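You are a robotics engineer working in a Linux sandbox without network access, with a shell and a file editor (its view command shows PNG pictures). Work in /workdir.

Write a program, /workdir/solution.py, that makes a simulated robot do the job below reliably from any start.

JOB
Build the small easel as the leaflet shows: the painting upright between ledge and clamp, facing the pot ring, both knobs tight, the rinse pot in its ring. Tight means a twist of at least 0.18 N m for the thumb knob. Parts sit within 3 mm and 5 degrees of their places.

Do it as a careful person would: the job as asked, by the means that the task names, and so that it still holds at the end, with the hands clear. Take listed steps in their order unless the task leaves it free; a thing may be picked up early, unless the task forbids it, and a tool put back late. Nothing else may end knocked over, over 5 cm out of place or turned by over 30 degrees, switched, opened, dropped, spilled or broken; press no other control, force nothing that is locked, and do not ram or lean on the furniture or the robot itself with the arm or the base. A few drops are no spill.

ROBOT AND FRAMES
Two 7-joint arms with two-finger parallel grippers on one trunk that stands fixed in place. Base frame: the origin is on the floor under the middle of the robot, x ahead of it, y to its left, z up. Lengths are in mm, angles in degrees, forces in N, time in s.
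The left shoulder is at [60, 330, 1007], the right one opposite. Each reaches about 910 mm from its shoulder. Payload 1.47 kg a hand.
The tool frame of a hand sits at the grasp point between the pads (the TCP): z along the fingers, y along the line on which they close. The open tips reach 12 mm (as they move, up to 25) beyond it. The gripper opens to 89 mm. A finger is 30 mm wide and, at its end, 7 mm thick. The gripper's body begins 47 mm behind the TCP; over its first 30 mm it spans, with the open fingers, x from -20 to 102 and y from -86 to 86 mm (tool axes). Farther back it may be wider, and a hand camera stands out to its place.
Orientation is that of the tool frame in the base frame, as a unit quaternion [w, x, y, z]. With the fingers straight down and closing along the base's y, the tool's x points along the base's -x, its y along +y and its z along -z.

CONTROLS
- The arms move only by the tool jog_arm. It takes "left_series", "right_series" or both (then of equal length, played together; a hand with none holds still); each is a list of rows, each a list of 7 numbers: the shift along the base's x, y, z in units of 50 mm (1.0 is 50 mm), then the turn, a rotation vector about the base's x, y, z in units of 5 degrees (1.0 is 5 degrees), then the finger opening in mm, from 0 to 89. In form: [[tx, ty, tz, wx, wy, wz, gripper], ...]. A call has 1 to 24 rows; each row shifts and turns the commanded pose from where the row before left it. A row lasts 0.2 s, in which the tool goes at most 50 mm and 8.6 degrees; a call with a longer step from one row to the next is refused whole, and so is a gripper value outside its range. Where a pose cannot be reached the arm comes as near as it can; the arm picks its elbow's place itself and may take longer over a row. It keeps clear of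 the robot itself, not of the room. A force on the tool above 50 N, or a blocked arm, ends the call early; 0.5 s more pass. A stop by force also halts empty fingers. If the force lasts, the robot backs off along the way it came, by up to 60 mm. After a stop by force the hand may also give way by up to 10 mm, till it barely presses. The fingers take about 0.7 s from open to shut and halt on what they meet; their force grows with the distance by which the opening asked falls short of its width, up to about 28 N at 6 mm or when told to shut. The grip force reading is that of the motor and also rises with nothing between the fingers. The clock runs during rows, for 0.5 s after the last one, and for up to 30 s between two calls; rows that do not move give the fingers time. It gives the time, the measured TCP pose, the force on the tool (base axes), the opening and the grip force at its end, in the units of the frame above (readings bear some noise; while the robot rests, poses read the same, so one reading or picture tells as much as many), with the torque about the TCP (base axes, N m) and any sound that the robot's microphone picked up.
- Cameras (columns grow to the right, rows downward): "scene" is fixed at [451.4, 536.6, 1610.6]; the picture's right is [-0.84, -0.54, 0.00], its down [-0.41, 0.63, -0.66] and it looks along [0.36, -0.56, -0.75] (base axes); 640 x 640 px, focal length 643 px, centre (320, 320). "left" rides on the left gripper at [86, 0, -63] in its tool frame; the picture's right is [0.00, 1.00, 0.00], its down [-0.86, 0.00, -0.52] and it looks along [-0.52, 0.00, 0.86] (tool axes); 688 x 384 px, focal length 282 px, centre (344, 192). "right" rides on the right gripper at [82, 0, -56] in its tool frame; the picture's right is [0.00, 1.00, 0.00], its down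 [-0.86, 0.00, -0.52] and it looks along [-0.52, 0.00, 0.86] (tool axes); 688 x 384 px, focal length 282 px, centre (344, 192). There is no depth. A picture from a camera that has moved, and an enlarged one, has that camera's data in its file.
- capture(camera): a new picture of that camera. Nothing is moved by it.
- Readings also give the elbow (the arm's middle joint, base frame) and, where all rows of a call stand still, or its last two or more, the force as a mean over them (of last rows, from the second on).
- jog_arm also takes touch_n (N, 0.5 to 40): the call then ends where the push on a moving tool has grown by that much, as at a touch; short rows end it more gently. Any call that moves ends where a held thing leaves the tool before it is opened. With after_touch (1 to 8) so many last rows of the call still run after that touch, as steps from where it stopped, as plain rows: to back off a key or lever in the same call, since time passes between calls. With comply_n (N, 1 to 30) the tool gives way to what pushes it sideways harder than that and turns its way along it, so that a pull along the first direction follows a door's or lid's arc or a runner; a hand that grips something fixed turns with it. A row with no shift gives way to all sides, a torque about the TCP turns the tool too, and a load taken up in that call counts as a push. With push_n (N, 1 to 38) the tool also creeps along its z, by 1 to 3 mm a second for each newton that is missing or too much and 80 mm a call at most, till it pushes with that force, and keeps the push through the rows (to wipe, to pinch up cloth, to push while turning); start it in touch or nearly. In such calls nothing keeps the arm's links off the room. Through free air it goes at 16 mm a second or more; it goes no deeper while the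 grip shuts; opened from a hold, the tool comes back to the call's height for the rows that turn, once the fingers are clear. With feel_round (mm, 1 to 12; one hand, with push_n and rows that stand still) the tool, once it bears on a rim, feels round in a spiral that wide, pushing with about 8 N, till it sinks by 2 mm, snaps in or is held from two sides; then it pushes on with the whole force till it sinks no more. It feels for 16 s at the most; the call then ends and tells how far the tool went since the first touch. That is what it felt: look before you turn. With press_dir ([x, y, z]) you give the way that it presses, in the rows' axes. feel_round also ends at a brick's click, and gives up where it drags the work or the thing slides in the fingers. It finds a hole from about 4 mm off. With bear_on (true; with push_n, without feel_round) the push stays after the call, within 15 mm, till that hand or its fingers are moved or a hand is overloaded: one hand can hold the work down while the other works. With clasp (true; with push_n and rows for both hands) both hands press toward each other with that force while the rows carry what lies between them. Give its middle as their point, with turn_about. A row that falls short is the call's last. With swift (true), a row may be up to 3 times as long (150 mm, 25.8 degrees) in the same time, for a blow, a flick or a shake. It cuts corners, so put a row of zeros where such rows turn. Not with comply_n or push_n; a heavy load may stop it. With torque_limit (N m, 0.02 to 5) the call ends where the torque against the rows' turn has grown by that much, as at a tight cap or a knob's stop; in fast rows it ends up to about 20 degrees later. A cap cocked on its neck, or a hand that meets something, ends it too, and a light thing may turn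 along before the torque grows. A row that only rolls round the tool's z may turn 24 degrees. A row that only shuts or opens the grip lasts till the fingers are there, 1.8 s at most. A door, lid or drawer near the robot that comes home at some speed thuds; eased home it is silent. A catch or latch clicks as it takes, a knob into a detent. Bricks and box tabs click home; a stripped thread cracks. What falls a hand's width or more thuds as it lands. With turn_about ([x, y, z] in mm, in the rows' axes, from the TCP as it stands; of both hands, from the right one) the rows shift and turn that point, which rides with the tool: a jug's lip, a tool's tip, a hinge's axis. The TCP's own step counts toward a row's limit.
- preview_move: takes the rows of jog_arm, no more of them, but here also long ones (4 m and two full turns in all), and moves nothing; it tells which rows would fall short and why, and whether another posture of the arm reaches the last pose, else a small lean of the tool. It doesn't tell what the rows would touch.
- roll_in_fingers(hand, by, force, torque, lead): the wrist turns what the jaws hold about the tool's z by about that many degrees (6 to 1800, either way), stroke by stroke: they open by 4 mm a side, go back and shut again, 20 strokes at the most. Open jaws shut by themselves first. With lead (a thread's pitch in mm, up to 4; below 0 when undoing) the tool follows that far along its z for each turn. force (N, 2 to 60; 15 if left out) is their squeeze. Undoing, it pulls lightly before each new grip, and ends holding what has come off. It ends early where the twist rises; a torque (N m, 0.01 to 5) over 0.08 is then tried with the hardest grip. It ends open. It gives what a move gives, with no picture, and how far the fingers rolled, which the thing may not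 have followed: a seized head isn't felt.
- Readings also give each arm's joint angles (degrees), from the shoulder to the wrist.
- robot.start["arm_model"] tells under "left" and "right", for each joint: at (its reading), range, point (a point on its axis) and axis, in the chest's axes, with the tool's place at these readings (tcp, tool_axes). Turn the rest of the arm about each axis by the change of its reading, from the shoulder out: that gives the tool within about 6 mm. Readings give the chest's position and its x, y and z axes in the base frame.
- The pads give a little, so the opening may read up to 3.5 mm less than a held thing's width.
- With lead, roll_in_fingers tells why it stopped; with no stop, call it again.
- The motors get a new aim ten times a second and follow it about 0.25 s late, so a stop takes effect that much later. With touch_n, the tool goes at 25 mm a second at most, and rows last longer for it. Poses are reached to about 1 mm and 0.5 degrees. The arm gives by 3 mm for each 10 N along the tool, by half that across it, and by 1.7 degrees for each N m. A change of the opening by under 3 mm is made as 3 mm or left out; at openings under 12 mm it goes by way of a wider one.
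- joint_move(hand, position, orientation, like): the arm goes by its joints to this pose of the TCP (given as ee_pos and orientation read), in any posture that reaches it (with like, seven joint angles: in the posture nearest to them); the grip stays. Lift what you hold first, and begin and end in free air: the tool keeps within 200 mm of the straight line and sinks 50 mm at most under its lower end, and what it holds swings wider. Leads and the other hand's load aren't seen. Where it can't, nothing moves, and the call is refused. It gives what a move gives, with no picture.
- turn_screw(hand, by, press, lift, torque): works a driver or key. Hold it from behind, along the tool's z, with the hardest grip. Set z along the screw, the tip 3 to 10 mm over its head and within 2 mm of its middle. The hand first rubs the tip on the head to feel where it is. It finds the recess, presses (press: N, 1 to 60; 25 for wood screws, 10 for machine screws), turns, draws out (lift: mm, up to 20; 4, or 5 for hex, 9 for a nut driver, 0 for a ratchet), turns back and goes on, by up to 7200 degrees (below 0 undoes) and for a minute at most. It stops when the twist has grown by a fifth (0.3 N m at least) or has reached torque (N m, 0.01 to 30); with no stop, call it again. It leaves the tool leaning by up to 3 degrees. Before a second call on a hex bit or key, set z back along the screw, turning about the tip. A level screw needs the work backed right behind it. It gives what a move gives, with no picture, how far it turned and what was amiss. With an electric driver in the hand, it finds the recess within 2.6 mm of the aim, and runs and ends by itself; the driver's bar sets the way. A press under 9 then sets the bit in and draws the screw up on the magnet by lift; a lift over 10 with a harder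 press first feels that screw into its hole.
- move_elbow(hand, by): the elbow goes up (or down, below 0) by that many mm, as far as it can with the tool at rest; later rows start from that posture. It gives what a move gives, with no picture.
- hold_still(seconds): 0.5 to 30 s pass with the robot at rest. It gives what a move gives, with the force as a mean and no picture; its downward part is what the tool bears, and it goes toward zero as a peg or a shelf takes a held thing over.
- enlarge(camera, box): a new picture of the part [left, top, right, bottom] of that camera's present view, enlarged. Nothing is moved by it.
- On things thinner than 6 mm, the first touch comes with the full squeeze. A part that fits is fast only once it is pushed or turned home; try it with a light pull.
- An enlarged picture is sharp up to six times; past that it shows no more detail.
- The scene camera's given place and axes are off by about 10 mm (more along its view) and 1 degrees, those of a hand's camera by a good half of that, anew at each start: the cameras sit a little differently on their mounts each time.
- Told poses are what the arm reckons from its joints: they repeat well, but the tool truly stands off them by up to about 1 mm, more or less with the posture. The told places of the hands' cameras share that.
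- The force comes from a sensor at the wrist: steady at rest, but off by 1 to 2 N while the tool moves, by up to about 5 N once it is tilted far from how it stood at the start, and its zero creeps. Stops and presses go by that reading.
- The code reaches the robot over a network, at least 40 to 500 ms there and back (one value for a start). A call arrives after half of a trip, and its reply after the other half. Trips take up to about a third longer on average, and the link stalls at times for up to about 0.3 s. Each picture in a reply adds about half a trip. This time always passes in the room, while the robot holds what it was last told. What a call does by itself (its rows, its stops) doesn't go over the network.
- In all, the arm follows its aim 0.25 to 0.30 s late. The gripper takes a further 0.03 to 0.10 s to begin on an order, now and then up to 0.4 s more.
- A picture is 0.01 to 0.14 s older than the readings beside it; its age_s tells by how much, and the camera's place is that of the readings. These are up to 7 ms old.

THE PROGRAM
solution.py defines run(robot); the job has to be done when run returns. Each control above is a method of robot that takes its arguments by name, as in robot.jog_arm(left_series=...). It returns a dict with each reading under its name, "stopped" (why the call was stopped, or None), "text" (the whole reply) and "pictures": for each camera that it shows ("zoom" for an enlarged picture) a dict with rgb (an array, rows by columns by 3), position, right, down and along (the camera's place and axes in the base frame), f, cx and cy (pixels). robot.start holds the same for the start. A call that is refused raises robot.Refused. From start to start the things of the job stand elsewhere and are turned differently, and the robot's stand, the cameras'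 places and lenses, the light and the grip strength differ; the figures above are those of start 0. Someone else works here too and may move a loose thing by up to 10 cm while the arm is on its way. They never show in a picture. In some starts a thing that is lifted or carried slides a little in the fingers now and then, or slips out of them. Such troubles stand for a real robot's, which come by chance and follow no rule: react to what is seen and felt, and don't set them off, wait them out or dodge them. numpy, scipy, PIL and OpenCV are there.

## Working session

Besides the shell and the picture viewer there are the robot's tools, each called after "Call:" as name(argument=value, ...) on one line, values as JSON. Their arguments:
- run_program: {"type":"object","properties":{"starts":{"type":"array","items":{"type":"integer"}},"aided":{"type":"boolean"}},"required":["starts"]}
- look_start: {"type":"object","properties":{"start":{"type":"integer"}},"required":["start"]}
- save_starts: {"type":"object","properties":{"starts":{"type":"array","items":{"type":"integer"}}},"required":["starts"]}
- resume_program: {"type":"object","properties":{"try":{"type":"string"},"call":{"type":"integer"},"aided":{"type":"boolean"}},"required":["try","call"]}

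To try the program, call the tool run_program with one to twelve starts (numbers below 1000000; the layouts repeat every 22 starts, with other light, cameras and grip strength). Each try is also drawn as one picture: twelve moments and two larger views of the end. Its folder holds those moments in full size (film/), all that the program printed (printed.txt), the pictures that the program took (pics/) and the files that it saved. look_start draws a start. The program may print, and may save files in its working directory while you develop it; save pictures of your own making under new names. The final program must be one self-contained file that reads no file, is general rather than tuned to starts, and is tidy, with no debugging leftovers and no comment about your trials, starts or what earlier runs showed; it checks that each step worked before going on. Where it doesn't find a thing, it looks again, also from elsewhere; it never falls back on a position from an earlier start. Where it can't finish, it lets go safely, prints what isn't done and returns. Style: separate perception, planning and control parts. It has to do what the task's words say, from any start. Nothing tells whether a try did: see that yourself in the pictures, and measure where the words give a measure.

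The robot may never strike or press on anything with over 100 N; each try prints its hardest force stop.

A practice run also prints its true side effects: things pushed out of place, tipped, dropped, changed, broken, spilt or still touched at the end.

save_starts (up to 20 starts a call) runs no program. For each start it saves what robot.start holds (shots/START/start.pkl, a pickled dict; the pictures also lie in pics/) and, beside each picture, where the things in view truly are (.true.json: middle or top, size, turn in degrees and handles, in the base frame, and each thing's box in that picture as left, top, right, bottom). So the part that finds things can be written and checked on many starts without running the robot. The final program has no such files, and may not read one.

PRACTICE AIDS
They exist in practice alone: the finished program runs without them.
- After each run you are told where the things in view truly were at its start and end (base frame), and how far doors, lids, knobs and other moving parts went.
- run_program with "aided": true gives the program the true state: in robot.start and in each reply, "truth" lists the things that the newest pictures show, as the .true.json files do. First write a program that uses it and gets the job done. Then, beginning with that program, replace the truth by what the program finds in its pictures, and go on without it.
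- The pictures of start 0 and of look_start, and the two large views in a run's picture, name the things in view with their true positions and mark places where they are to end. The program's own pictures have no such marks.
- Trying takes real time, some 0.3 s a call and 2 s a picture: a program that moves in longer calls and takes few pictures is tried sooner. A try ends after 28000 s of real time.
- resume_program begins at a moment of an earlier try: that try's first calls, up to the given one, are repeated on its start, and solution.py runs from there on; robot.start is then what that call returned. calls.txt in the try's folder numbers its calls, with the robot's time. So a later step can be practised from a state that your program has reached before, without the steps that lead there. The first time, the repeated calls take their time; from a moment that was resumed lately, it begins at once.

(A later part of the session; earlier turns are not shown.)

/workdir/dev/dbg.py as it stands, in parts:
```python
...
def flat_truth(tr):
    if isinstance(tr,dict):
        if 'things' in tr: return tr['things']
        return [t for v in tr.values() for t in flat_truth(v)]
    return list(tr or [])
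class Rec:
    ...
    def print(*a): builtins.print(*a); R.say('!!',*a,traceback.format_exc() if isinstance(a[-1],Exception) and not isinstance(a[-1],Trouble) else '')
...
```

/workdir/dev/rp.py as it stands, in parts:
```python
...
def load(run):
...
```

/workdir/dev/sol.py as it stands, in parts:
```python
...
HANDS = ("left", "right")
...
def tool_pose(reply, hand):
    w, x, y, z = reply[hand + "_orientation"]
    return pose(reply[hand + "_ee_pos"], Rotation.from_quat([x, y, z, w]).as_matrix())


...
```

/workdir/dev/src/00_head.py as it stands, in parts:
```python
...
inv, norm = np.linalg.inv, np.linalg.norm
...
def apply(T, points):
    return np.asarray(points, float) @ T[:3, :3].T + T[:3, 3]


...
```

```bash
cd /workdir/dev; export OMP_NUM_THREADS=1 OPENBLAS_NUM_THREADS=1; cat > t20.py <<'E'
# slides in the hand: truth pose in tool frame through every hold, and gap history
from rp import *
for run in sys.argv[1:]:
    rec=load(run); calls=rec[0]; print('==',run)
    for h in HANDS:
        hold=None
        for n in sorted(calls):
            name,k,r=calls[n]
            if name=='jog_arm' and h+'_series' in k:
                s=np.array(k[h+'_series'])
                if s[-1,6]==0 and hold is None and r[h+'_finger_gap']>5:
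                    T=tool_pose(r,h); tr=[t for m in range(n-2,n) for t in flat_truth(calls[m][2].get('truth'))]
                    t=min(tr,key=lambda t:norm(np.array(t['centre'])-apply(T,(0,0,25)))) if tr else None
                    hold=dict(n=n,t0=r['time'],name=t and t['name'],gaps=[r[h+'_finger_gap']],pos=[apply(inv(T),t['centre'])] if t else [])
                    continue
                if s[-1,6]>0 and hold:
                    print(h[0],hold['n'],'%3.0fs'%(r['time']-hold['t0']),hold['name'],'gaps',[g for i,g in enumerate(hold['gaps']) if i==0 or abs(g-hold['gaps'][i-1])>.25],'pos',*hold['pos'][:1],*hold['pos'][1:][:1],*hold['pos'][2:][-1:]); hold=None
            if name=='roll_in_fingers' and hold and k['hand']==h: hold['rolled']=1
            if hold and not hold.get('rolled'):
                if h+'_finger_gap' in r: hold['gaps'].append(r[h+'_finger_gap']); T=tool_pose(r,h)
                tr=[t for t in flat_truth(r.get('truth')) if t['name']==hold['name']] if r['pictures'] else []
                if tr:
                    t=min(tr,key=lambda t:norm(np.array(t['centre'])-apply(T,(0,0,25)))); hold['pos'].append(apply(inv(T),t['centre']))
E
python3 t20.py 021_start2{0,1,3,5} 018_start{1,3,5,12} 2>&1 | cut -c1-190 | grep -v "rinse pot gaps \[[0-9.]*\] pos \[[^]]*\]$"
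```

```text
== 021_start20
l 32  27s easel base gaps [40.0] pos [ -8.6 -18.1  43.9]
l 82  20s easel mast gaps [16.0] pos [-1.   1.6 29.2] [-0.5 -1.2 29.7] [-0.4 -0.2 30. ]
l 108  21s spacer block gaps [28.0] pos [ 1.6 -0.7 24.4] [ 1.5  0.2 24.7] [ 1.7 -0.7 24.5]
l 156  21s canvas ledge gaps [52.0] pos [-75.7   0.5  50.4] [-76.4   0.7  49.3] [-76.8   1.6  49.2]
l 277 179s thumb knob gaps [28.4] pos [-0.4 -0.2 20.4] [ 0.4 -0.7 20.1] [ 0.   0.3 20.3]
l 333 172s thumb knob gaps [28.8, 27.6] pos [ 0.3  1.6 20. ] [ 0.2 -0.3 20.2] [ 0.2 -0.3 20.2]
r 56  16s easel mast gaps [16.0] pos [ 2.7  0.1 21.8] [ 3.1  0.5 21.9] [ 3.1  0.5 21.9]
r 131  22s spacer block gaps [28.0] pos [-0.8 -2.1 25.4] [-0.6 -0.1 25.7] [-0.6 -0.1 25.7]
r 181  16s balloon painting gaps [10.0, 10.4] pos [-7.2 -9.5 69.4] [-6.9 -0.2 67.4] [-6.9 -0.2 67.4]
r 204  15s canvas clamp gaps [50.8] pos [21.7  0.4 16.6] [21.7  0.2 17.1] [21.7  0.2 17.1]
r 250  19s head rail gaps [26.0] pos [21.4 -0.7 20.6] [21.4  0.6 23.7] [22.   0.1 23.2]
== 021_start21
l 31  31s easel base gaps [40.1] pos [ 6.  18.2 49.8]
l 72  14s easel mast gaps [16.1] pos [ 2.7 -1.1 21.7] [ 2.6 -0.3 21.7] [ 2.6 -0.3 21.7]
l 127  19s spacer block gaps [28.1] pos [ 1.7  0.4 23.7] [ 2.  -0.3 24.1] [ 2.  -0.3 24.1]
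l 175  21s canvas ledge gaps [52.1] pos [-74.9   0.8  50.6] [-75.2   0.7  50.1] [-75.2   0.7  50.1]
l 269 166s thumb knob gaps [28.3] pos [ 1.1  0.7 19.4] [ 1.5  0.1 20.2] [ 1.3  1.1 19.3]
l 334 169s thumb knob gaps [29.3] pos [ 0.7  0.4 20. ] [ 0.4  0.4 19.9] [ 0.9 -0.5 19.8]
r 53   8s easel base gaps [40.1] pos [-1.9 19.1 28. ]
r 102  15s easel mast gaps [16.1] pos [ 1.5 -1.1 21.5] [ 1.3  0.  21.4] [ 1.3  0.  21.4]
r 151  21s spacer block gaps [28.1] pos [-0.6 -0.8 24.7] [-0.1  0.4 25.5] [-0.1  0.4 25.5]
r 200  12s balloon painting gaps [10.3] pos [-7.6 -8.  70.1] [-7.4 -0.3 66.6] [-7.4 -0.3 66.6]
r 222  13s canvas clamp gaps [50.9] pos [20.5 -0.4 17.3] [21.1 -0.3 17.5] [20.2 -0.6 16.5]
r 245  12s head rail gaps [25.9] pos [20.2 -0.1 21.9] [20.7  0.5 23.6] [19.8  0.1 23.5]
== 021_start23
l 52  15s easel mast gaps [16.0] pos [ 0.8  2.4 21.2] [ 0.  -0.3 21.2] [ 1.  -0.1 21.3]
l 106  20s spacer block gaps [28.0] pos [-0.7 -1.1 25.4] [ 2.   0.  27.1] [ 2.   0.  27.1]
l 155  22s canvas ledge gaps [52.0] pos [-74.1  -0.6  49.4] [-72.3   0.2  55.2] [-72.2  -0.2  54.6]
l 280 182s thumb knob gaps [29.6] pos [-1.9  0.3 20.3] [-1.8 -0.3 21. ] [-0.9  0.2 21.1]
l 340  13s thumb knob gaps [29.2] pos [-1.6  0.5 22.8]
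l 356   6s thumb knob gaps [29.2, 28.4, 0.0] pos [-1.   0.1 20.3]
r 33   9s easel base gaps [40.0] pos [29.4 17.8 16.8]
r 81  16s easel mast gaps [16.0] pos [20.6 -0.1 21.5] [17.3 -0.1 23.3] [18.2  0.8 22.6]
r 131  20s spacer block gaps [28.0] pos [-1.9 -0.6 25.1] [-1.3 -0.3 24.7] [-1.3 -0.3 24.7]
r 183  15s balloon painting gaps [10.4] pos [ 7.9 -7.7 70. ] [ 7.9  0.5 71.9] [ 7.3  0.9 71.8]
r 210  14s canvas clamp gaps [50.8] pos [ 0.4  0.2 16. ] [ 0.4 -0.3 15.4] [-0.1  0.4 16.6]
r 257  12s head rail gaps [26.0] pos [ 0.7 -0.4 20.4] [-1.   0.3 20.7] [-0.5 -0.6 20.6]
== 021_start25
l 50  15s easel mast gaps [16.1] pos [ 2.4 -0.2 20.8] [ 2.   0.3 20.9] [ 2.2 -0.6 21.4]
l 104  22s spacer block gaps [28.1] pos [-1.3  0.7 26.1] [-1.2 -0.1 26.2] [-1.2 -0.1 26.2]
l 150  21s canvas ledge gaps [52.0] pos [-71.7   0.1  62.9] [-71.9   0.2  62.6] [-71.9   0.2  62.6]
l 268 166s thumb knob gaps [29.5, 29.2] pos [ 0.1  1.  19.5] [ 0.2  0.4 18.8] [ 0.2  0.4 18.8]
l 321 165s thumb knob gaps [29.5] pos [-0.5  0.7 19.5] [ 0.2  0.1 19.4] [ 0.2  0.1 19.4]
r 31  10s easel base gaps [40.0] pos [30.4 18.8 17.5]
r 79  17s easel mast gaps [16.1] pos [21.   0.2 21.5] [21.1  0.1 20.9] [21.1  0.1 20.9]
r 128  20s spacer block gaps [28.3] pos [ 1.  -0.6 24.7] [ 1.2 -0.2 24.6] [ 1.2 -0.2 24.6]
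r 174  13s balloon painting gaps [10.3] pos [ 9.1 -9.1 70.8] [ 8.  -0.3 66.5] [ 8.9  0.1 66.4]
r 197  14s canvas clamp gaps [50.9] pos [20.4  0.4 16.8] [20.5 -0.3 16.8] [20.   0.6 16.9]
r 245  13s head rail gaps [25.9] pos [20.9 -0.  21.3] [20.8  0.5 20.7] [20.8  0.5 20.7]
r 444  17s rinse pot gaps [44.9] pos [ 4.1 -0.1 20.5] [ 3.6 -0.4 20.6] [ 3.6 -0.4 20.6]
== 018_start1
l 51  14s easel mast gaps [16.0] pos [ 1.1  1.2 22.1] [ 1.2 -0.5 21.9] [ 1.2 -0.5 21.9]
r 34  10s easel base gaps [40.0] pos [30.3 19.  16.8]
== 018_start3
l 49  18s easel mast gaps [16.0] pos [ 2.7 -0.6 21.7] [ 1.7 -0.1 21.5] [ 1.7 -0.1 21.5]
l 96 100s spacer block gaps [28.4, 28.0, 28.4, 28.0, 28.4, 0.0] pos [ 2.6  0.2 23.4] [ 2.6 -0.8 24.2] [ 2.6 -0.3 23.1]
l 192  71s spacer block gaps [28.0] pos [ 1.9  0.1 24.1] [ 2.6  0.8 23.8] [ 1.3 -0.3 23.8]
l 235  94s spacer block gaps [28.0] pos [ 1.9  2.1 23.7] [ 2.  -0.4 24.5] [-1.4 -0.4 24.6]
l 289  87s spacer block gaps [28.0] pos [ 1.6  2.1 23.9] [ 1.5  0.3 24.4] [-6.7 -0.1 30. ]
l 368  24s spacer block gaps [28.0] pos [ 1.2  0.3 24.5] [ 1.2 -0.1 23.9] [ 2.  -0.1 24.6]
r 32  11s easel base gaps [40.0] pos [31.4 17.5 21.8]
r 73  19s easel mast gaps [16.0] pos [19.7  0.3 21.8] [18.6  0.4 19.1] [18.6  0.4 19.1]
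== 018_start5
l 50  15s easel mast gaps [16.0] pos [ 0.8  0.1 21.5] [ 0.4  0.2 21.8] [ 0.4  0.2 21.8]
l 98  52s spacer block gaps [28.1] pos [ 1.2 -1.1 24.2] [ 0.8  0.  24.5] [ 1.  -0.5 24.3]
l 136  22s spacer block gaps [28.1] pos [ 0.5 -0.5 24.7] [ 0.4  0.2 24.7] [ 0.4  0.2 24.7]
l 159  22s canvas ledge gaps [51.9] pos [-70.6  -1.3  63.7] [-71.1   0.1  63.9] [-71.1   0.1  63.9]
l 227   8s canvas clamp gaps [51.1, 50.7] pos [ 0.9 -1.2 11.4]
l 241   6s canvas clamp gaps [51.1] pos [-1.5  0.1 12. ]
l 284 171s thumb knob gaps [28.9] pos [ 0.5  0.3 19.5] [-0.5 -0.3 20.3] [-0.5 -0.3 20.3]
l 313 215s thumb knob gaps [29.6] pos [-0.  -0.1 19.4] [ 0.3 -0.3 20.1] [ 0.4 -0.4 19.5]
r 32  11s easel base gaps [40.2] pos [28.9 18.7 17.6]
r 75  17s easel mast gaps [16.0] pos [ 1.4 -1.5 21.1] [-0.4  0.7 22.9] [-0.4  0.7 22.9]
r 184  13s balloon painting gaps [10.5] pos [-8.1 -9.3 69.1] [-7.4 -0.4 67.2] [-7.4 -0.4 67.2]
r 206  16s canvas clamp gaps [50.7] pos [ 0.9 -1.3 15.7] [ 1.6 -1.3 15.4] [ 0.7 -1.7 15.3]
r 260  13s head rail gaps [26.1] pos [-0.1 -1.6 20.3] [ 0.7 -0.6 20.9] [ 0.7 -0.4 19.9]
r 376  17s rinse pot gaps [46.8] pos [-4.3 -2.  20.9] [-3.4  0.2 21.4] [-4.3  0.5 21. ]
== 018_start12
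l 62  16s easel mast gaps [16.0] pos [ 1.2 -1.2 22.6] [ 0.9 -0.4 23. ] [ 0.9 -0.4 23. ]
l 110  21s spacer block gaps [27.9] pos [ 1.5 -1.  24.2] [ 1.1 -0.2 24.7] [ 1.1 -0.2 24.7]
l 158  22s thumb knob gaps [52.0] pos [60.6  6.5 -4.7] [-58.8 203.7 330.3] [-58.8 203.7 330.3]
l 224   7s canvas clamp gaps [50.8] pos [-0.5 -0.4 13. ]
l 268 185s thumb knob gaps [27.6, 27.2] pos [ 0.8 -0.6 20. ] [ 0.  -0.5 20.6] [ 0.  -0.5 20.6]
l 305 213s thumb knob gaps [29.6] pos [ 1.  -1.2 20.4] [ 1.2 -0.  20.5] [ 1.2 -0.  20.5]
l 412   5s easel mast gaps [10.4] pos [-60.1 -19.2  64.3]
r 33   5s easel base gaps [58.0, 57.6] pos [ 56.1 -69.7  10. ]
r 45  10s easel base gaps [40.0] pos [ 3.8 17.2 27.9]
r 87  16s easel mast gaps [16.0] pos [ 1.5 -0.1 21.5] [ 1.5  0.2 21.7] [ 1.5  0.2 21.7]
r 134  22s spacer block gaps [27.9] pos [-1.6 -0.7 26. ] [-1.3  0.1 25.9] [-1.3  0.1 25.9]
r 182  13s balloon painting gaps [10.4] pos [-12.   -0.1 115.8] [-12.6  -0.7 115.9] [-13.2  -1.1 116.6]
r 203  17s canvas clamp gaps [51.2, 50.8] pos [21.1 -0.2 16.3] [21.3 -0.1 19.1] [21.3 -0.1 19.1]
r 242  16s head rail gaps [26.0] pos [20.6  0.3 20.8] [21.2  0.6 22.8] [20.8  0.8 23.8]
r 371  16s rinse pot gaps [44.9] pos [-4.6  0.6 20.8] [-5.   0.2 21.5] [-5.   0.2 21.5]
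```

```bash
cd /workdir/dev; cat t14.py; cd ../runs; grep -c REFUSED */log.txt | grep -v ":0"; awk '/REFUSED/{if(!p)print prev2"\n"prev; p=1; print; next} {if(p)print; p=0; if($0!~/^#|capture|enlarge|==|!!/){prev2=prev; prev=$0}}' 021_start21/log.txt | cut -c1-200 | head -70
```

```text
from rp import *
import re
rows=[]
for run in ['018_start1','018_start3','018_start5','018_start12','014_start0','014_start1','014_start7','014_start13']:
    try: calls,states,paths=load(run)
    except Exception as e: print(run,e); continue
    n=0; items=[]
    for l in open(f'/workdir/runs/{run}/log.txt'):
        m=re.match(r'\s+(\d+) ',l)
        if m: n=int(m.group(1))
        m=re.match(r'\s+REFUSED joint_move \[(.*?)\] \[(.*?)\]',l)
        if m: items.append((n,np.array(m.group(1).split(),float),np.array(m.group(2).split(),float),True))
    for k,(name,a,d) in calls.items():
        if name=='joint_move': items.append((k-1,np.array(a['like']),np.array(a['position']),False))
    for n,q,p,ref in sorted(items,key=lambda x:x[0]):
        st=[s for s in states if s[0]<=n][-1][3]
        try: j=job_from(pickle.loads(pickle.dumps(st)),None)
        except Exception as e: continue
        k=n
        while 'left_ee_pos' not in calls[k][2]: k-=1
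        for a in j.world.arms.values(): a.held=None
        j.control.note(calls[k][2])
        arm=min(j.world.arms.values(),key=lambda a:norm(a.forward(q)[0][:3,3]-p)); other=j.world.arms[OTHER[arm.name]]
        t=np.linspace(0,1,30)[:,None]; Q=arm.q+(q-arm.q)*t
        hand=carried(arm.forward(Q)[0],arm.hand_balls(arm.gap)); links=arm.link_balls(Q); B=np.concatenate([links,hand],1)
        go=gap_between(B[:,3:],other.balls())
        hb=arm.hand_balls(arm.gap); own=np.array([gap_between(hand[i][hb[:,2]>-190],links[i][:13]) for i in range(30)])
        trunk=clearance(B[:,3:],j.world.boxes()[1:2]); table=clearance(B,j.world.boxes()[:1])
        rows.append((ref,run,n,arm.name,q.round().astype(int).tolist(),*[round(float(x)) for x in (go.min(),go[-1],own.min(),own[-1],trunk.min(),table.min())]))
seen=set()
for r in rows:
    if r[0] and (r[1],r[2],str(r[4])) not in seen: seen.add((r[1],r[2],str(r[4]))); print(r[1:])
A=np.array([r[5:] for r in rows if not r[0]]); print(len(A)); print(np.percentile(A,[0,1,5,25],axis=0))
pickle.dump(rows,open('/tmp/ref.pkl','wb'))
014_start0/log.txt:4
014_start13/log.txt:5
014_start7/log.txt:3
018_start1/log.txt:1
018_start12/log.txt:13
018_start3/log.txt:40
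020_start12/log.txt:8
021_start20/log.txt:13
021_start21/log.txt:25
021_start25/log.txt:68
  34 joint r [-10. -20.   0. 125.   0.  50.   0.] dq0 t=82 p [525.9, -412.8, 1094.6] F [0.0, 0.1, 0.4] g 15.6  
  35 joint l [ 31.  54.  -4.  56.  46.  39. -48.] dq2 t=84 p [747.3, -123.3, 952.2] F [0.2, 0.3, -5.9] g 40.1  
  REFUSED joint_move [ 54.3  65.1   7.5  49.1 121.6 -63.6 -67.5] [559.7 -81.3 851. ] it found no way there; nothing moved
  REFUSED joint_move [ 48.   48.   13.3  62.8  90.4 -45.1 -63.1] [ 647.1 -137.3 1040.1] it found no way there; nothing moved
  REFUSED joint_move [ 47.5  38.8  12.7  62.2  85.7 -26.1 -39.6] [ 638.8 -202.7 1174.4] it found no way there; nothing moved
  REFUSED joint_move [ 39.9  50.4   1.6  43.2  95.5 -27.2 -42.4] [ 776.1  -49.3 1176.8] it found no way there; nothing moved
  REFUSED joint_move [ 54.3  50.1   7.5  39.1 121.6 -38.6 -67.5] [ 608.9 -211.4 1111.1] it found no way there; nothing moved
  REFUSED joint_move [ 52.4  45.7   1.3  47.   97.7 -11.9 -49.4] [ 650.1 -249.  1206.8] it found no way there; nothing moved
  36 joint l [ 25.  47.   6.  49.  77.  13. -32.] dq2 t=87 p [826.0, -52.5, 1184.6] F [0.0, 0.0, -6.6] g 40.1  
  35 joint l [ 31.  54.  -4.  56.  46.  39. -48.] dq2 t=84 p [747.3, -123.3, 952.2] F [0.2, 0.3, -5.9] g 40.1  
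  36 joint l [ 25.  47.   6.  49.  77.  13. -32.] dq2 t=87 p [826.0, -52.5, 1184.6] F [0.0, 0.0, -6.6] g 40.1  
  REFUSED joint_move [ 54.3  65.1   7.5  49.1 121.6 -63.6 -67.5] [559.7 -81.3 851. ] it found no way there; nothing moved
  REFUSED joint_move [ 54.3  50.1   7.5  39.1 121.6 -38.6 -67.5] [ 608.9 -211.4 1111.1] it found no way there; nothing moved
  REFUSED joint_move [ 39.   63.4   9.   46.4  97.4 -52.6 -48.8] [738.1  19.2 959. ] it found no way there; nothing moved
  37 joint l [ 37.  57.  19.  53.  87.   7. -28.] dq3 t=89 p [671.0, -278.1, 980.5] F [3.4, 0.0, -8.3] g 40.1  
  36 joint l [ 25.  47.   6.  49.  77.  13. -32.] dq2 t=87 p [826.0, -52.5, 1184.6] F [0.0, 0.0, -6.6] g 40.1  
  37 joint l [ 37.  57.  19.  53.  87.   7. -28.] dq3 t=89 p [671.0, -278.1, 980.5] F [3.4, 0.0, -8.3] g 40.1  
  REFUSED joint_move [ 54.3  65.1   7.5  49.1 121.6 -63.6 -67.5] [559.7 -81.3 851. ] it found no way there; nothing moved
!! Trouble: no free way for the left arm 
  36 joint l [ 25.  47.   6.  49.  77.  13. -32.] dq2 t=87 p [826.0, -52.5, 1184.6] F [0.0, 0.0, -6.6] g 40.1  
  37 joint l [ 37.  57.  19.  53.  87.   7. -28.] dq3 t=89 p [671.0, -278.1, 980.5] F [3.4, 0.0, -8.3] g 40.1  
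  REFUSED joint_move [ 35.6  44.3  14.6  87.4  97.8 -26.8 -72.5] [636.9 -51.  850.3] it found no way there; nothing moved
  38 joint l [ 38.  55.  17.  55.  78.   7. -16.] dq1 t=91 p [670.3, -278.5, 1021.6] F [0.0, -0.1, -5.9] g 40.1  
  37 joint l [ 37.  57.  19.  53.  87.   7. -28.] dq3 t=89 p [671.0, -278.1, 980.5] F [3.4, 0.0, -8.3] g 40.1  
  38 joint l [ 38.  55.  17.  55.  78.   7. -16.] dq1 t=91 p [670.3, -278.5, 1021.6] F [0.0, -0.1, -5.9] g 40.1  
  REFUSED joint_move [ 35.6  44.3  14.6  87.4  97.8 -26.8 -72.5] [636.9 -51.  850.3] it found no way there; nothing moved
  39 joint l [ 30.  46.  27.  67.  93.   4. -35.] dq2 t=93 p [643.6, -250.9, 1035.1] F [0.0, 0.0, -6.0] g 40.1  
  38 joint l [ 38.  55.  17.  55.  78.   7. -16.] dq1 t=91 p [670.3, -278.5, 1021.6] F [0.0, -0.1, -5.9] g 40.1  
  39 joint l [ 30.  46.  27.  67.  93.   4. -35.] dq2 t=93 p [643.6, -250.9, 1035.1] F [0.0, 0.0, -6.0] g 40.1  
  REFUSED joint_move [ 35.6  44.3  14.6  87.4  97.8 -26.8 -72.5] [636.9 -51.  850.3] it found no way there; nothing moved
  REFUSED joint_move [ 31.   42.6  21.2  82.3 107.3 -31.5 -86.6] [636.9 -51.  890.3] it found no way there; nothing moved
!! Trouble: no free way for the left arm 
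  72 jog_a l (1, [0.0, 0.0, 0.0, 0.0, 0.0, 0.0, 0.0])   t=144 p [625.1, 83.5, 769.7] F [-0.1, -0.2, 0.0] g 16.1  
  73 jog_a l (6, [0.7, -0.0, 54.7, 0.2, 0.3, 0.4, 0.0])   t=146 p [626.3, 83.2, 824.4] F [-0.3, -0.1, -0.8] g 16.1  
  REFUSED joint_move [  41.3   35.1   14.8   99.1 -103.8   87.3  143.8] [614.7 -23.3 989.5] it found no way there; nothing moved
  74 joint l [ 39.  31.  14.  98. -99.  75. 135.] dq1 t=150 p [631.2, -27.5, 994.6] F [-0.3, -0.1, -0.2] g 16.1  
  102 jog_a r (1, [0.0, 0.0, 0.0, 0.0, 0.0, 0.0, 0.0])   t=183 p [651.5, -298.0, 769.5] F [0.1, 0.0, 1.6] g 16.1  
  103 jog_a r (6, [0.1, 0.3, 55.2, -0.1, -0.1, -0.2, 0.0])   t=185 p [651.6, -297.4, 824.9] F [0.1, -0.3, -0.3] g 16.1  
  REFUSED joint_move [  -6.9   39.7    6.7   87.1   61.2  101.9 -131.2] [ 559.9 -116.   961.1] it found no way there; nothing moved
  REFUSED joint_move [   1.6   25.9   -2.1   99.5   66.9  100.8 -127.5] [ 524.6  -95.8 1010.2] it found no way there; nothing moved
  104 joint r [  0.  23.   2.  96.  45.  93. -85.] dq2 t=189 p [523.7, -138.2, 975.7] F [-0.7, 0.1, -0.2] g 16.1  
  290 joint l [ 30.  14.  15.  74. -75.  85.  41.] dq5 t=605 p [630.5, 112.7, 1301.3] F [-0.7, -0.1, -0.1] g 41.5  
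  291 joint l [ 59.  28.  22.  95. -79.  93.  82.] dq1 t=607 p [413.5, -145.7, 1021.2] F [-0.5, -0.2, 0.1] g 41.5  
  REFUSED joint_move [ -37.8   49.1   29.3   64.8   50.7  105.3 -112.5] [ 639.  -307.5 1051.6] it found no way there; nothing moved
  REFUSED joint_move [-26.6  37.   11.5  72.8  66.6  97.8 -87.5] [ 672.6 -285.7 1090.6] it found no way there; nothing moved
  REFUSED joint_move [ -25.    31.    27.2   86.9   65.8   85.  -102.5] [ 638.3 -137.3 1086.5] it found no way there; nothing moved
  REFUSED joint_move [ -8.   27.3  -5.   89.8  70.   93.2 -83.5] [ 636.1 -214.2 1042.9] it found no way there; nothing moved
  REFUSED joint_move [-12.7  29.7  -4.3  84.6  74.3 100.4 -97.5] [ 642.6 -241.9 1080.8] it found no way there; nothing moved
  REFUSED joint_move [ -32.2   35.1   15.9   78.4   62.9  102.7 -102.5] [ 630.2 -294.6 1081.3] it found no way there; nothing moved
  REFUSED joint_move [-12.7  16.6   0.6  82.1  87.9  99.9 -92.7] [ 616.5 -188.3 1284.9] it found no way there; nothing moved
  REFUSED joint_move [ -37.8   34.1   29.3   79.8   50.7  105.3 -112.5] [ 581.9 -259.2 1083.9] it found no way there; nothing moved
  293 enlarge scene
```

```bash
cd /workdir/runs; awk '/== mount pot 0 call 382/{f=1} f' 021_start25/log.txt | grep -v "capture\|enlarge" | cut -c1-200 | head -100
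```

```text
== mount pot 0 call 382 t=902
# next_move right [532.  40. 765.] cost 1.7 table False hook None toolz [0.38, -0.01, -0.92] -> [0.13, 0.35, -0.93] cpu 2.8
  383 joint l [ -6.  36.  13.  87.  41.  57. -60.] dq0 t=908 p [691.2, 153.7, 907.1] F [0.0, -1.1, 2.5] g 69.1  
  384 joint l [  1.  64.  20.  48.  43.  72. -68.] dq2 t=910 p [729.9, 21.1, 903.0] F [-0.6, -0.8, 2.7] g 69.1  
  385 joint r [ -9.  42.  28.  33. 110.  34. -42.] dq5 t=913 p [813.7, -252.4, 1480.1] F [-0.4, 0.3, 2.4] g 0.0  
  386 joint r [ 33.  37.  29.  58. 132. -33.  75.] dq2 t=916 p [608.9, 159.3, 1108.4] F [-0.7, 1.2, 1.5] g 0.0  
  387 joint r [ 33.  52.  29.  68. 132. -58.  75.] dq1 t=917 p [527.7, 40.2, 840.4] F [-0.2, 0.2, 1.2] g 0.0  
  388 jog_a r (1, [0.0, 0.0, 0.0, 0.0, 0.0, 0.0, 69.0])   t=919 p [527.7, 40.1, 840.6] F [-0.4, 0.5, 0.9] g 69.1  
# before_pick pot [533.6  40.4 765.1] err [1.6 0.4 0.1] yaw -1.7/-74.0 tilt 0.0/0 cpu 0.7
  391 jog_a r (4, [2.1, 0.4, -55.2, -0.2, 0.0, 0.1, 69.0]) touch_n=8   t=923 p [529.5, 41.2, 784.7] F [-0.6, 0.7, 0.8] g 69.1  
# between_fingers True pot:0.65/87 cpu 0.0
  393 jog_a r (1, [0.0, 0.0, 0.0, 0.0, 0.0, 0.0, 0.0])   t=925 p [530.3, 40.5, 785.0] F [-0.2, 0.5, 0.9] g 44.9  
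  394 jog_a r (6, [-0.5, 0.0, 55.4, 0.3, 0.3, -0.3, 0.0])   t=927 p [529.4, 40.6, 840.3] F [-0.2, 0.1, 0.3] g 44.9  
  395 joint r [ 32.  22.  29.  83. 131. -43.  75.] dq1 t=929 p [516.2, 89.6, 1063.9] F [-0.6, 0.8, 0.6] g 44.9  
  REFUSED joint_move [ 17.3  22.3  -5.2  80.   31.3  44.3 102.5] [ 742.6 -112.  1112.6] it found no way there; nothing moved
  REFUSED joint_move [ 17.3   7.3  -5.2 105.   31.3  44.3 102.5] [ 643.1 -141.1 1052.1] it found no way there; nothing moved
  396 joint r [ 31.  27.  35.  62. 135. -57.  63.] dq0 t=931 p [515.2, 90.2, 1144.9] F [-0.3, 0.6, 1.0] g 44.9  
  REFUSED joint_move [10.5 35.4 -8.4 82.1 45.8 36.1 78.4] [ 796.8 -226.2  960.6] it found no way there; nothing moved
  REFUSED joint_move [ 36.5  41.1 -30.8  81.3  47.8   2.5  93.5] [ 846.3 -193.  1051.6] it found no way there; nothing moved
  REFUSED joint_move [ 14.9  22.3  -0.3  84.9  59.9  15.8 102.1] [ 794.1 -142.8 1157.8] it found no way there; nothing moved
  REFUSED joint_move [  5.4  14.3  -3.   82.4  67.   32.3 126. ] [ 773.2 -233.5 1259. ] it found no way there; nothing moved
  REFUSED joint_move [ -6.9  17.   12.   80.7 109.4  20.2  57.2] [ 798.2 -274.1 1276.9] it found no way there; nothing moved
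  REFUSED joint_move [11.8 47.   0.9 64.5 57.8 19.5 61.4] [ 873.9 -142.2 1016.4] it found no way there; nothing moved
  397 joint l [-10. -20.   0. 125.   0.  50.   0.] dq2 t=937 p [525.8, 412.7, 1094.6] F [0.9, 0.2, 2.2] g 69.1  
  REFUSED joint_move [34.5 22.  13.5 83.  90.8 15.7 96. ] [ 591.7  209.4 1184.4] it found no way there; nothing moved
  REFUSED joint_move [10.  23.2 -7.  90.9 30.5 26.  71.9] [ 784.1 -263.  1051.8] it found no way there; nothing moved
  REFUSED joint_move [ 24.8  18.6 -17.5  97.   30.8  25.9 115.6] [ 749.6 -205.7 1055.8] it found no way there; nothing moved
  REFUSED joint_move [ 21.9  31.9   8.1  76.8  27.7  22.5 102.8] [ 745.4   52.9 1093.1] it found no way there; nothing moved
  398 joint r [ 28.  11.  -2.  84. 127. -51.  81.] dq1 t=942 p [628.3, -254.7, 1177.0] F [-0.5, 0.5, 0.8] g 44.9  
  REFUSED joint_move [ 17.3  22.3  -5.2  80.   31.3  44.3 102.5] [ 742.6 -112.  1112.6] it found no way there; nothing moved
  399 joint r [ 23.   5.  -7.  94. 141. -36.  58.] dq5 t=945 p [631.7, -304.1, 1139.8] F [-0.3, 0.5, 0.8] g 44.9  
  REFUSED joint_move [ 17.3  37.3  -5.2  90.   31.3  44.3 102.5] [ 691.4 -128.4  841.4] it found no way there; nothing moved
  REFUSED joint_move [ 22.9  12.9 -17.8 112.3  40.8  29.4 115. ] [ 677.4 -236.2  971.7] it found no way there; nothing moved
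  400 joint r [  5.  13.  -5. 109. 127. -43.  49.] dq1 t=948 p [549.1, -505.9, 991.0] F [0.2, -0.4, 0.2] g 44.9  
  REFUSED joint_move [ 17.3  37.3  -5.2  90.   31.3  44.3 102.5] [ 691.4 -128.4  841.4] it found no way there; nothing moved
!! Trouble: no free way for the right arm 
== recover pot 0 call 400 t=948
== find_missing None call 400 t=948
# find_missing [] cpu 0.0
== mount pot 0 call 400 t=948
  REFUSED joint_move [ 24.2  17.7 -39.2  92.2  92.1  43.2  64.9] [ 771.  -349.6 1173.2] it found no way there; nothing moved
  REFUSED joint_move [ 28.2  25.  -29.3  85.   68.3  67.4  38.1] [ 700.9 -113.9 1072.2] it found no way there; nothing moved
  REFUSED joint_move [ 27.5   2.1  -7.6  94.9 114.4  52.   56. ] [ 606.8   12.1 1367.5] it found no way there; nothing moved
  REFUSED joint_move [ 18.1  30.7 -33.6 122.7 131.4  63.3  31.9] [ 685.8 -351.6  867.6] it found no way there; nothing moved
  401 joint r [ -2.  11.  -1.  86. 141. -59.  24.] dq1 t=954 p [549.2, -505.8, 1120.9] F [-0.4, -0.4, 0.1] g 44.9  
  402 joint r [ 58.  29.   0.  89.  87. -22.  32.] dq2 t=957 p [573.3, 184.6, 1066.4] F [-0.8, 1.1, 1.2] g 44.9  
  REFUSED joint_move [ 63.4  77.3 -78.7  43.9  62.  111.4 -30. ] [534.8  43.1 839.6] it found no way there; nothing moved
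  REFUSED joint_move [ 69.   56.5 -60.2  63.5  62.3  90.1   0. ] [532.3 129.8 911.4] it found no way there; nothing moved
  REFUSED joint_move [ 74.3  41.3 -41.8  73.6  58.   54.1  32.5] [522.9 249.8 996.7] it found no way there; nothing moved
  REFUSED joint_move [ 75.   46.1 -58.6  78.8  60.2  79.9   2.5] [524.8 117.4 933.4] it found no way there; nothing moved
  403 joint l [-10. -20.   0. 125.   0.  50.   0.] dq2 t=960 p [526.1, 412.2, 1094.9] F [0.9, 0.2, 2.2] g 69.1  
  REFUSED joint_move [ 63.4  62.3 -78.7  33.9  62.  111.4 -30. ] [ 526.3  111.9 1012.6] it found no way there; nothing moved
  REFUSED joint_move [ 78.6  27.  -46.2  70.6  45.2  56.2  52.5] [ 513.9  220.6 1177.9] it found no way there; nothing moved
  REFUSED joint_move [ 63.4  47.3 -78.7  33.9  62.  111.4 -30. ] [ 516.5   92.2 1168.8] it found no way there; nothing moved
  REFUSED joint_move [ 73.   47.2 -49.4  62.8  55.8  79.7  20. ] [485.1 218.9 980.2] it found no way there; nothing moved
  REFUSED joint_move [ 61.8  65.9 -65.9  45.4  59.1  99.4 -18. ] [560.7 100.3 902.3] it found no way there; nothing moved
  REFUSED joint_move [ 73.4  40.8 -35.   77.   60.1  33.7  42.5] [ 554.1  269.1 1004.4] it found no way there; nothing moved
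  REFUSED joint_move [ 66.8  49.6 -43.1  58.7  59.   66.8  30. ] [544.1 246.9 988.8] it found no way there; nothing moved
  REFUSED joint_move [ 73.8  57.8 -72.7  68.9  60.5 100.8 -15. ] [517.9  59.8 924.7] it found no way there; nothing moved
!! Trouble: no free way for the right arm 
== recover pot 0 call 403 t=960
== find_missing None call 403 t=960
# find_missing [] cpu 0.0
== mount pot 0 call 403 t=960
  REFUSED joint_move [ 55.2  65.2 -43.5  45.1  33.6 102.  -15. ] [535.2  42.7 839.6] it found no way there; nothing moved
  REFUSED joint_move [ 62.6  56.2 -46.8  60.5  31.4  98.7 -18.1] [512.9  25.2 867.9] it found no way there; nothing moved
  REFUSED joint_move [ 55.2  50.2 -43.5  35.1  33.6 102.  -15. ] [ 547.   100.  1051.2] it found no way there; nothing moved
  REFUSED joint_move [ 58.4  52.5 -37.1  46.6  51.   80.4  30. ] [537.2 220.8 988.1] it found no way there; nothing moved
  REFUSED joint_move [ 59.6  42.1 -25.8  65.6  47.6  49.2  42.5] [ 578.   242.9 1012.5] it found no way there; nothing moved
  REFUSED joint_move [ 59.1  39.  -26.5  71.1  52.8  32.3  50. ] [ 640.2  212.2 1057.3] it found no way there; nothing moved
  REFUSED joint_move [ 57.4  28.1 -26.7  87.2  43.3  57.1  22.5] [545.9 123.5 976.5] it found no way there; nothing moved
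  REFUSED joint_move [ 55.2  35.2 -43.5  35.1  33.6 102.  -15. ] [ 528.2   72.9 1213. ] it found no way there; nothing moved
  404 joint l [-10. -20.   0. 125.   0.  50.   0.] dq2 t=971 p [526.1, 412.2, 1094.8] F [0.9, 0.2, 2.4] g 69.1  
  REFUSED joint_move [ 56.8  53.3 -58.2  43.8  54.7  93.7   1.8] [ 598.1   99.6 1027.8] it found no way there; nothing moved
  REFUSED joint_move [ 60.    7.6 -19.8 113.   56.4  14.3  37.5] [ 560.3   85.2 1062.9] it found no way there; nothing moved
  REFUSED joint_move [ 64.2  39.5 -41.4  80.3  44.4  76.1   5. ] [524.5  84.3 913.6] it found no way there; nothing moved
  REFUSED joint_move [ 60.3  25.4 -28.2  92.7  55.7  37.4  30. ] [ 594.5  131.  1015.1] it found no way there; nothing moved
  REFUSED joint_move [ 55.4  30.7 -25.7  80.3  49.9  45.5  35. ] [ 612.2  150.4 1037.5] it found no way there; nothing moved
  REFUSED joint_move [ 66.3  33.  -33.2  71.   43.7  30.5  67.5] [ 621.2  215.3 1154.5] it found no way there; nothing moved
  REFUSED joint_move [ 59.6  41.  -44.1  64.9  39.3  94.4   2.5] [527.9  55.2 984.4] it found no way there; nothing moved
  REFUSED joint_move [ 68.3  47.8 -33.9  64.6  50.6  19.4  72.5] [ 631.7  275.  1069.3] it found no way there; nothing moved
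!! Trouble: no free way for the right arm 
== recover pot 0 call 404 t=971
== find_missing None call 404 t=971
# find_missing [] cpu 0.0
== mount pot 0 call 404 t=971
  REFUSED joint_move [35.9 38.7 -6.9 65.6 31.6 66.6 12.5] [608.9 111.4 985.2] it found no way there; nothing moved
  REFUSED joint_move [ 44.8  42.7  -3.8  73.4  -7.1  84.6 -24. ] [503.8  20.3 852.3] it found no way there; nothing moved
  REFUSED joint_move [ 42.2  48.7 -10.1  53.8  39.8  53.   30. ] [643.1 204.4 996.9] it found no way there; nothing moved
  REFUSED joint_move [52.8 22.4 -8.5 98.7 45.4 30.5 25. ] [517.5 184.1 982. ] it found no way there; nothing moved
  REFUSED joint_move [32.4 50.3 -4.6 37.2 27.4 83.8 17.5] [ 622.9  115.1 1034.3] it found no way there; nothing moved
  405 joint r [ 48.  12. -10. 104.  69.  -1.  40.] dq3 t=982 p [642.0, 42.6, 1124.4] F [-0.3, 1.2, 2.0] g 44.9  
  REFUSED joint_move [ 44.1  54.1  -3.8  55.7  -6.7  90.7 -25. ] [533.6  43.8 839.6] it found no way there; nothing moved
  REFUSED joint_move [ 48.3  39.2  -7.7  79.4 -15.5  57.9  -8.1] [584.8  71.5 876.1] it found no way there; nothing moved
  406 joint r [34. 50. 10. 67.  7. 61.  6.] dq1 t=985 p [549.0, 150.7, 838.0] F [0.2, 0.4, 0.2] g 44.9  
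  407 joint r [ 44.  54.  -4.  56.  -7.  91. -25.] dq1 t=987 p [533.2, 44.5, 839.2] F [0.0, -0.1, 0.2] g 44.9  
  408 jog_a r (3, [0.4, -0.7, -24.6, -0.0, 0.0, 0.1, 0.0])   t=988 p [533.9, 43.1, 815.0] F [0.1, -0.9, 0.5] g 44.9  
  409 jog_a r (2, [-0.3, 0.7, -38.4, -0.2, 0.2, 0.1, 0.0]) touch_n=6.0   t=991 p [533.6, 44.4, 785.1] F [0.3, -0.5, 1.1] g 44.9 STOP stopped in row 2 (right hand): the force on the tool changed by as 
# lower height 0.5 lateral [-0.4 -0.3] cpu 0.0
  410 jog_a r (1, [0.0, 0.0, 0.0, 0.0, 0.0, 0.0, 66.9])   t=992 p [533.6, 44.4, 785.1] F [0.2, -0.5, 0.9] g 67.2  
```

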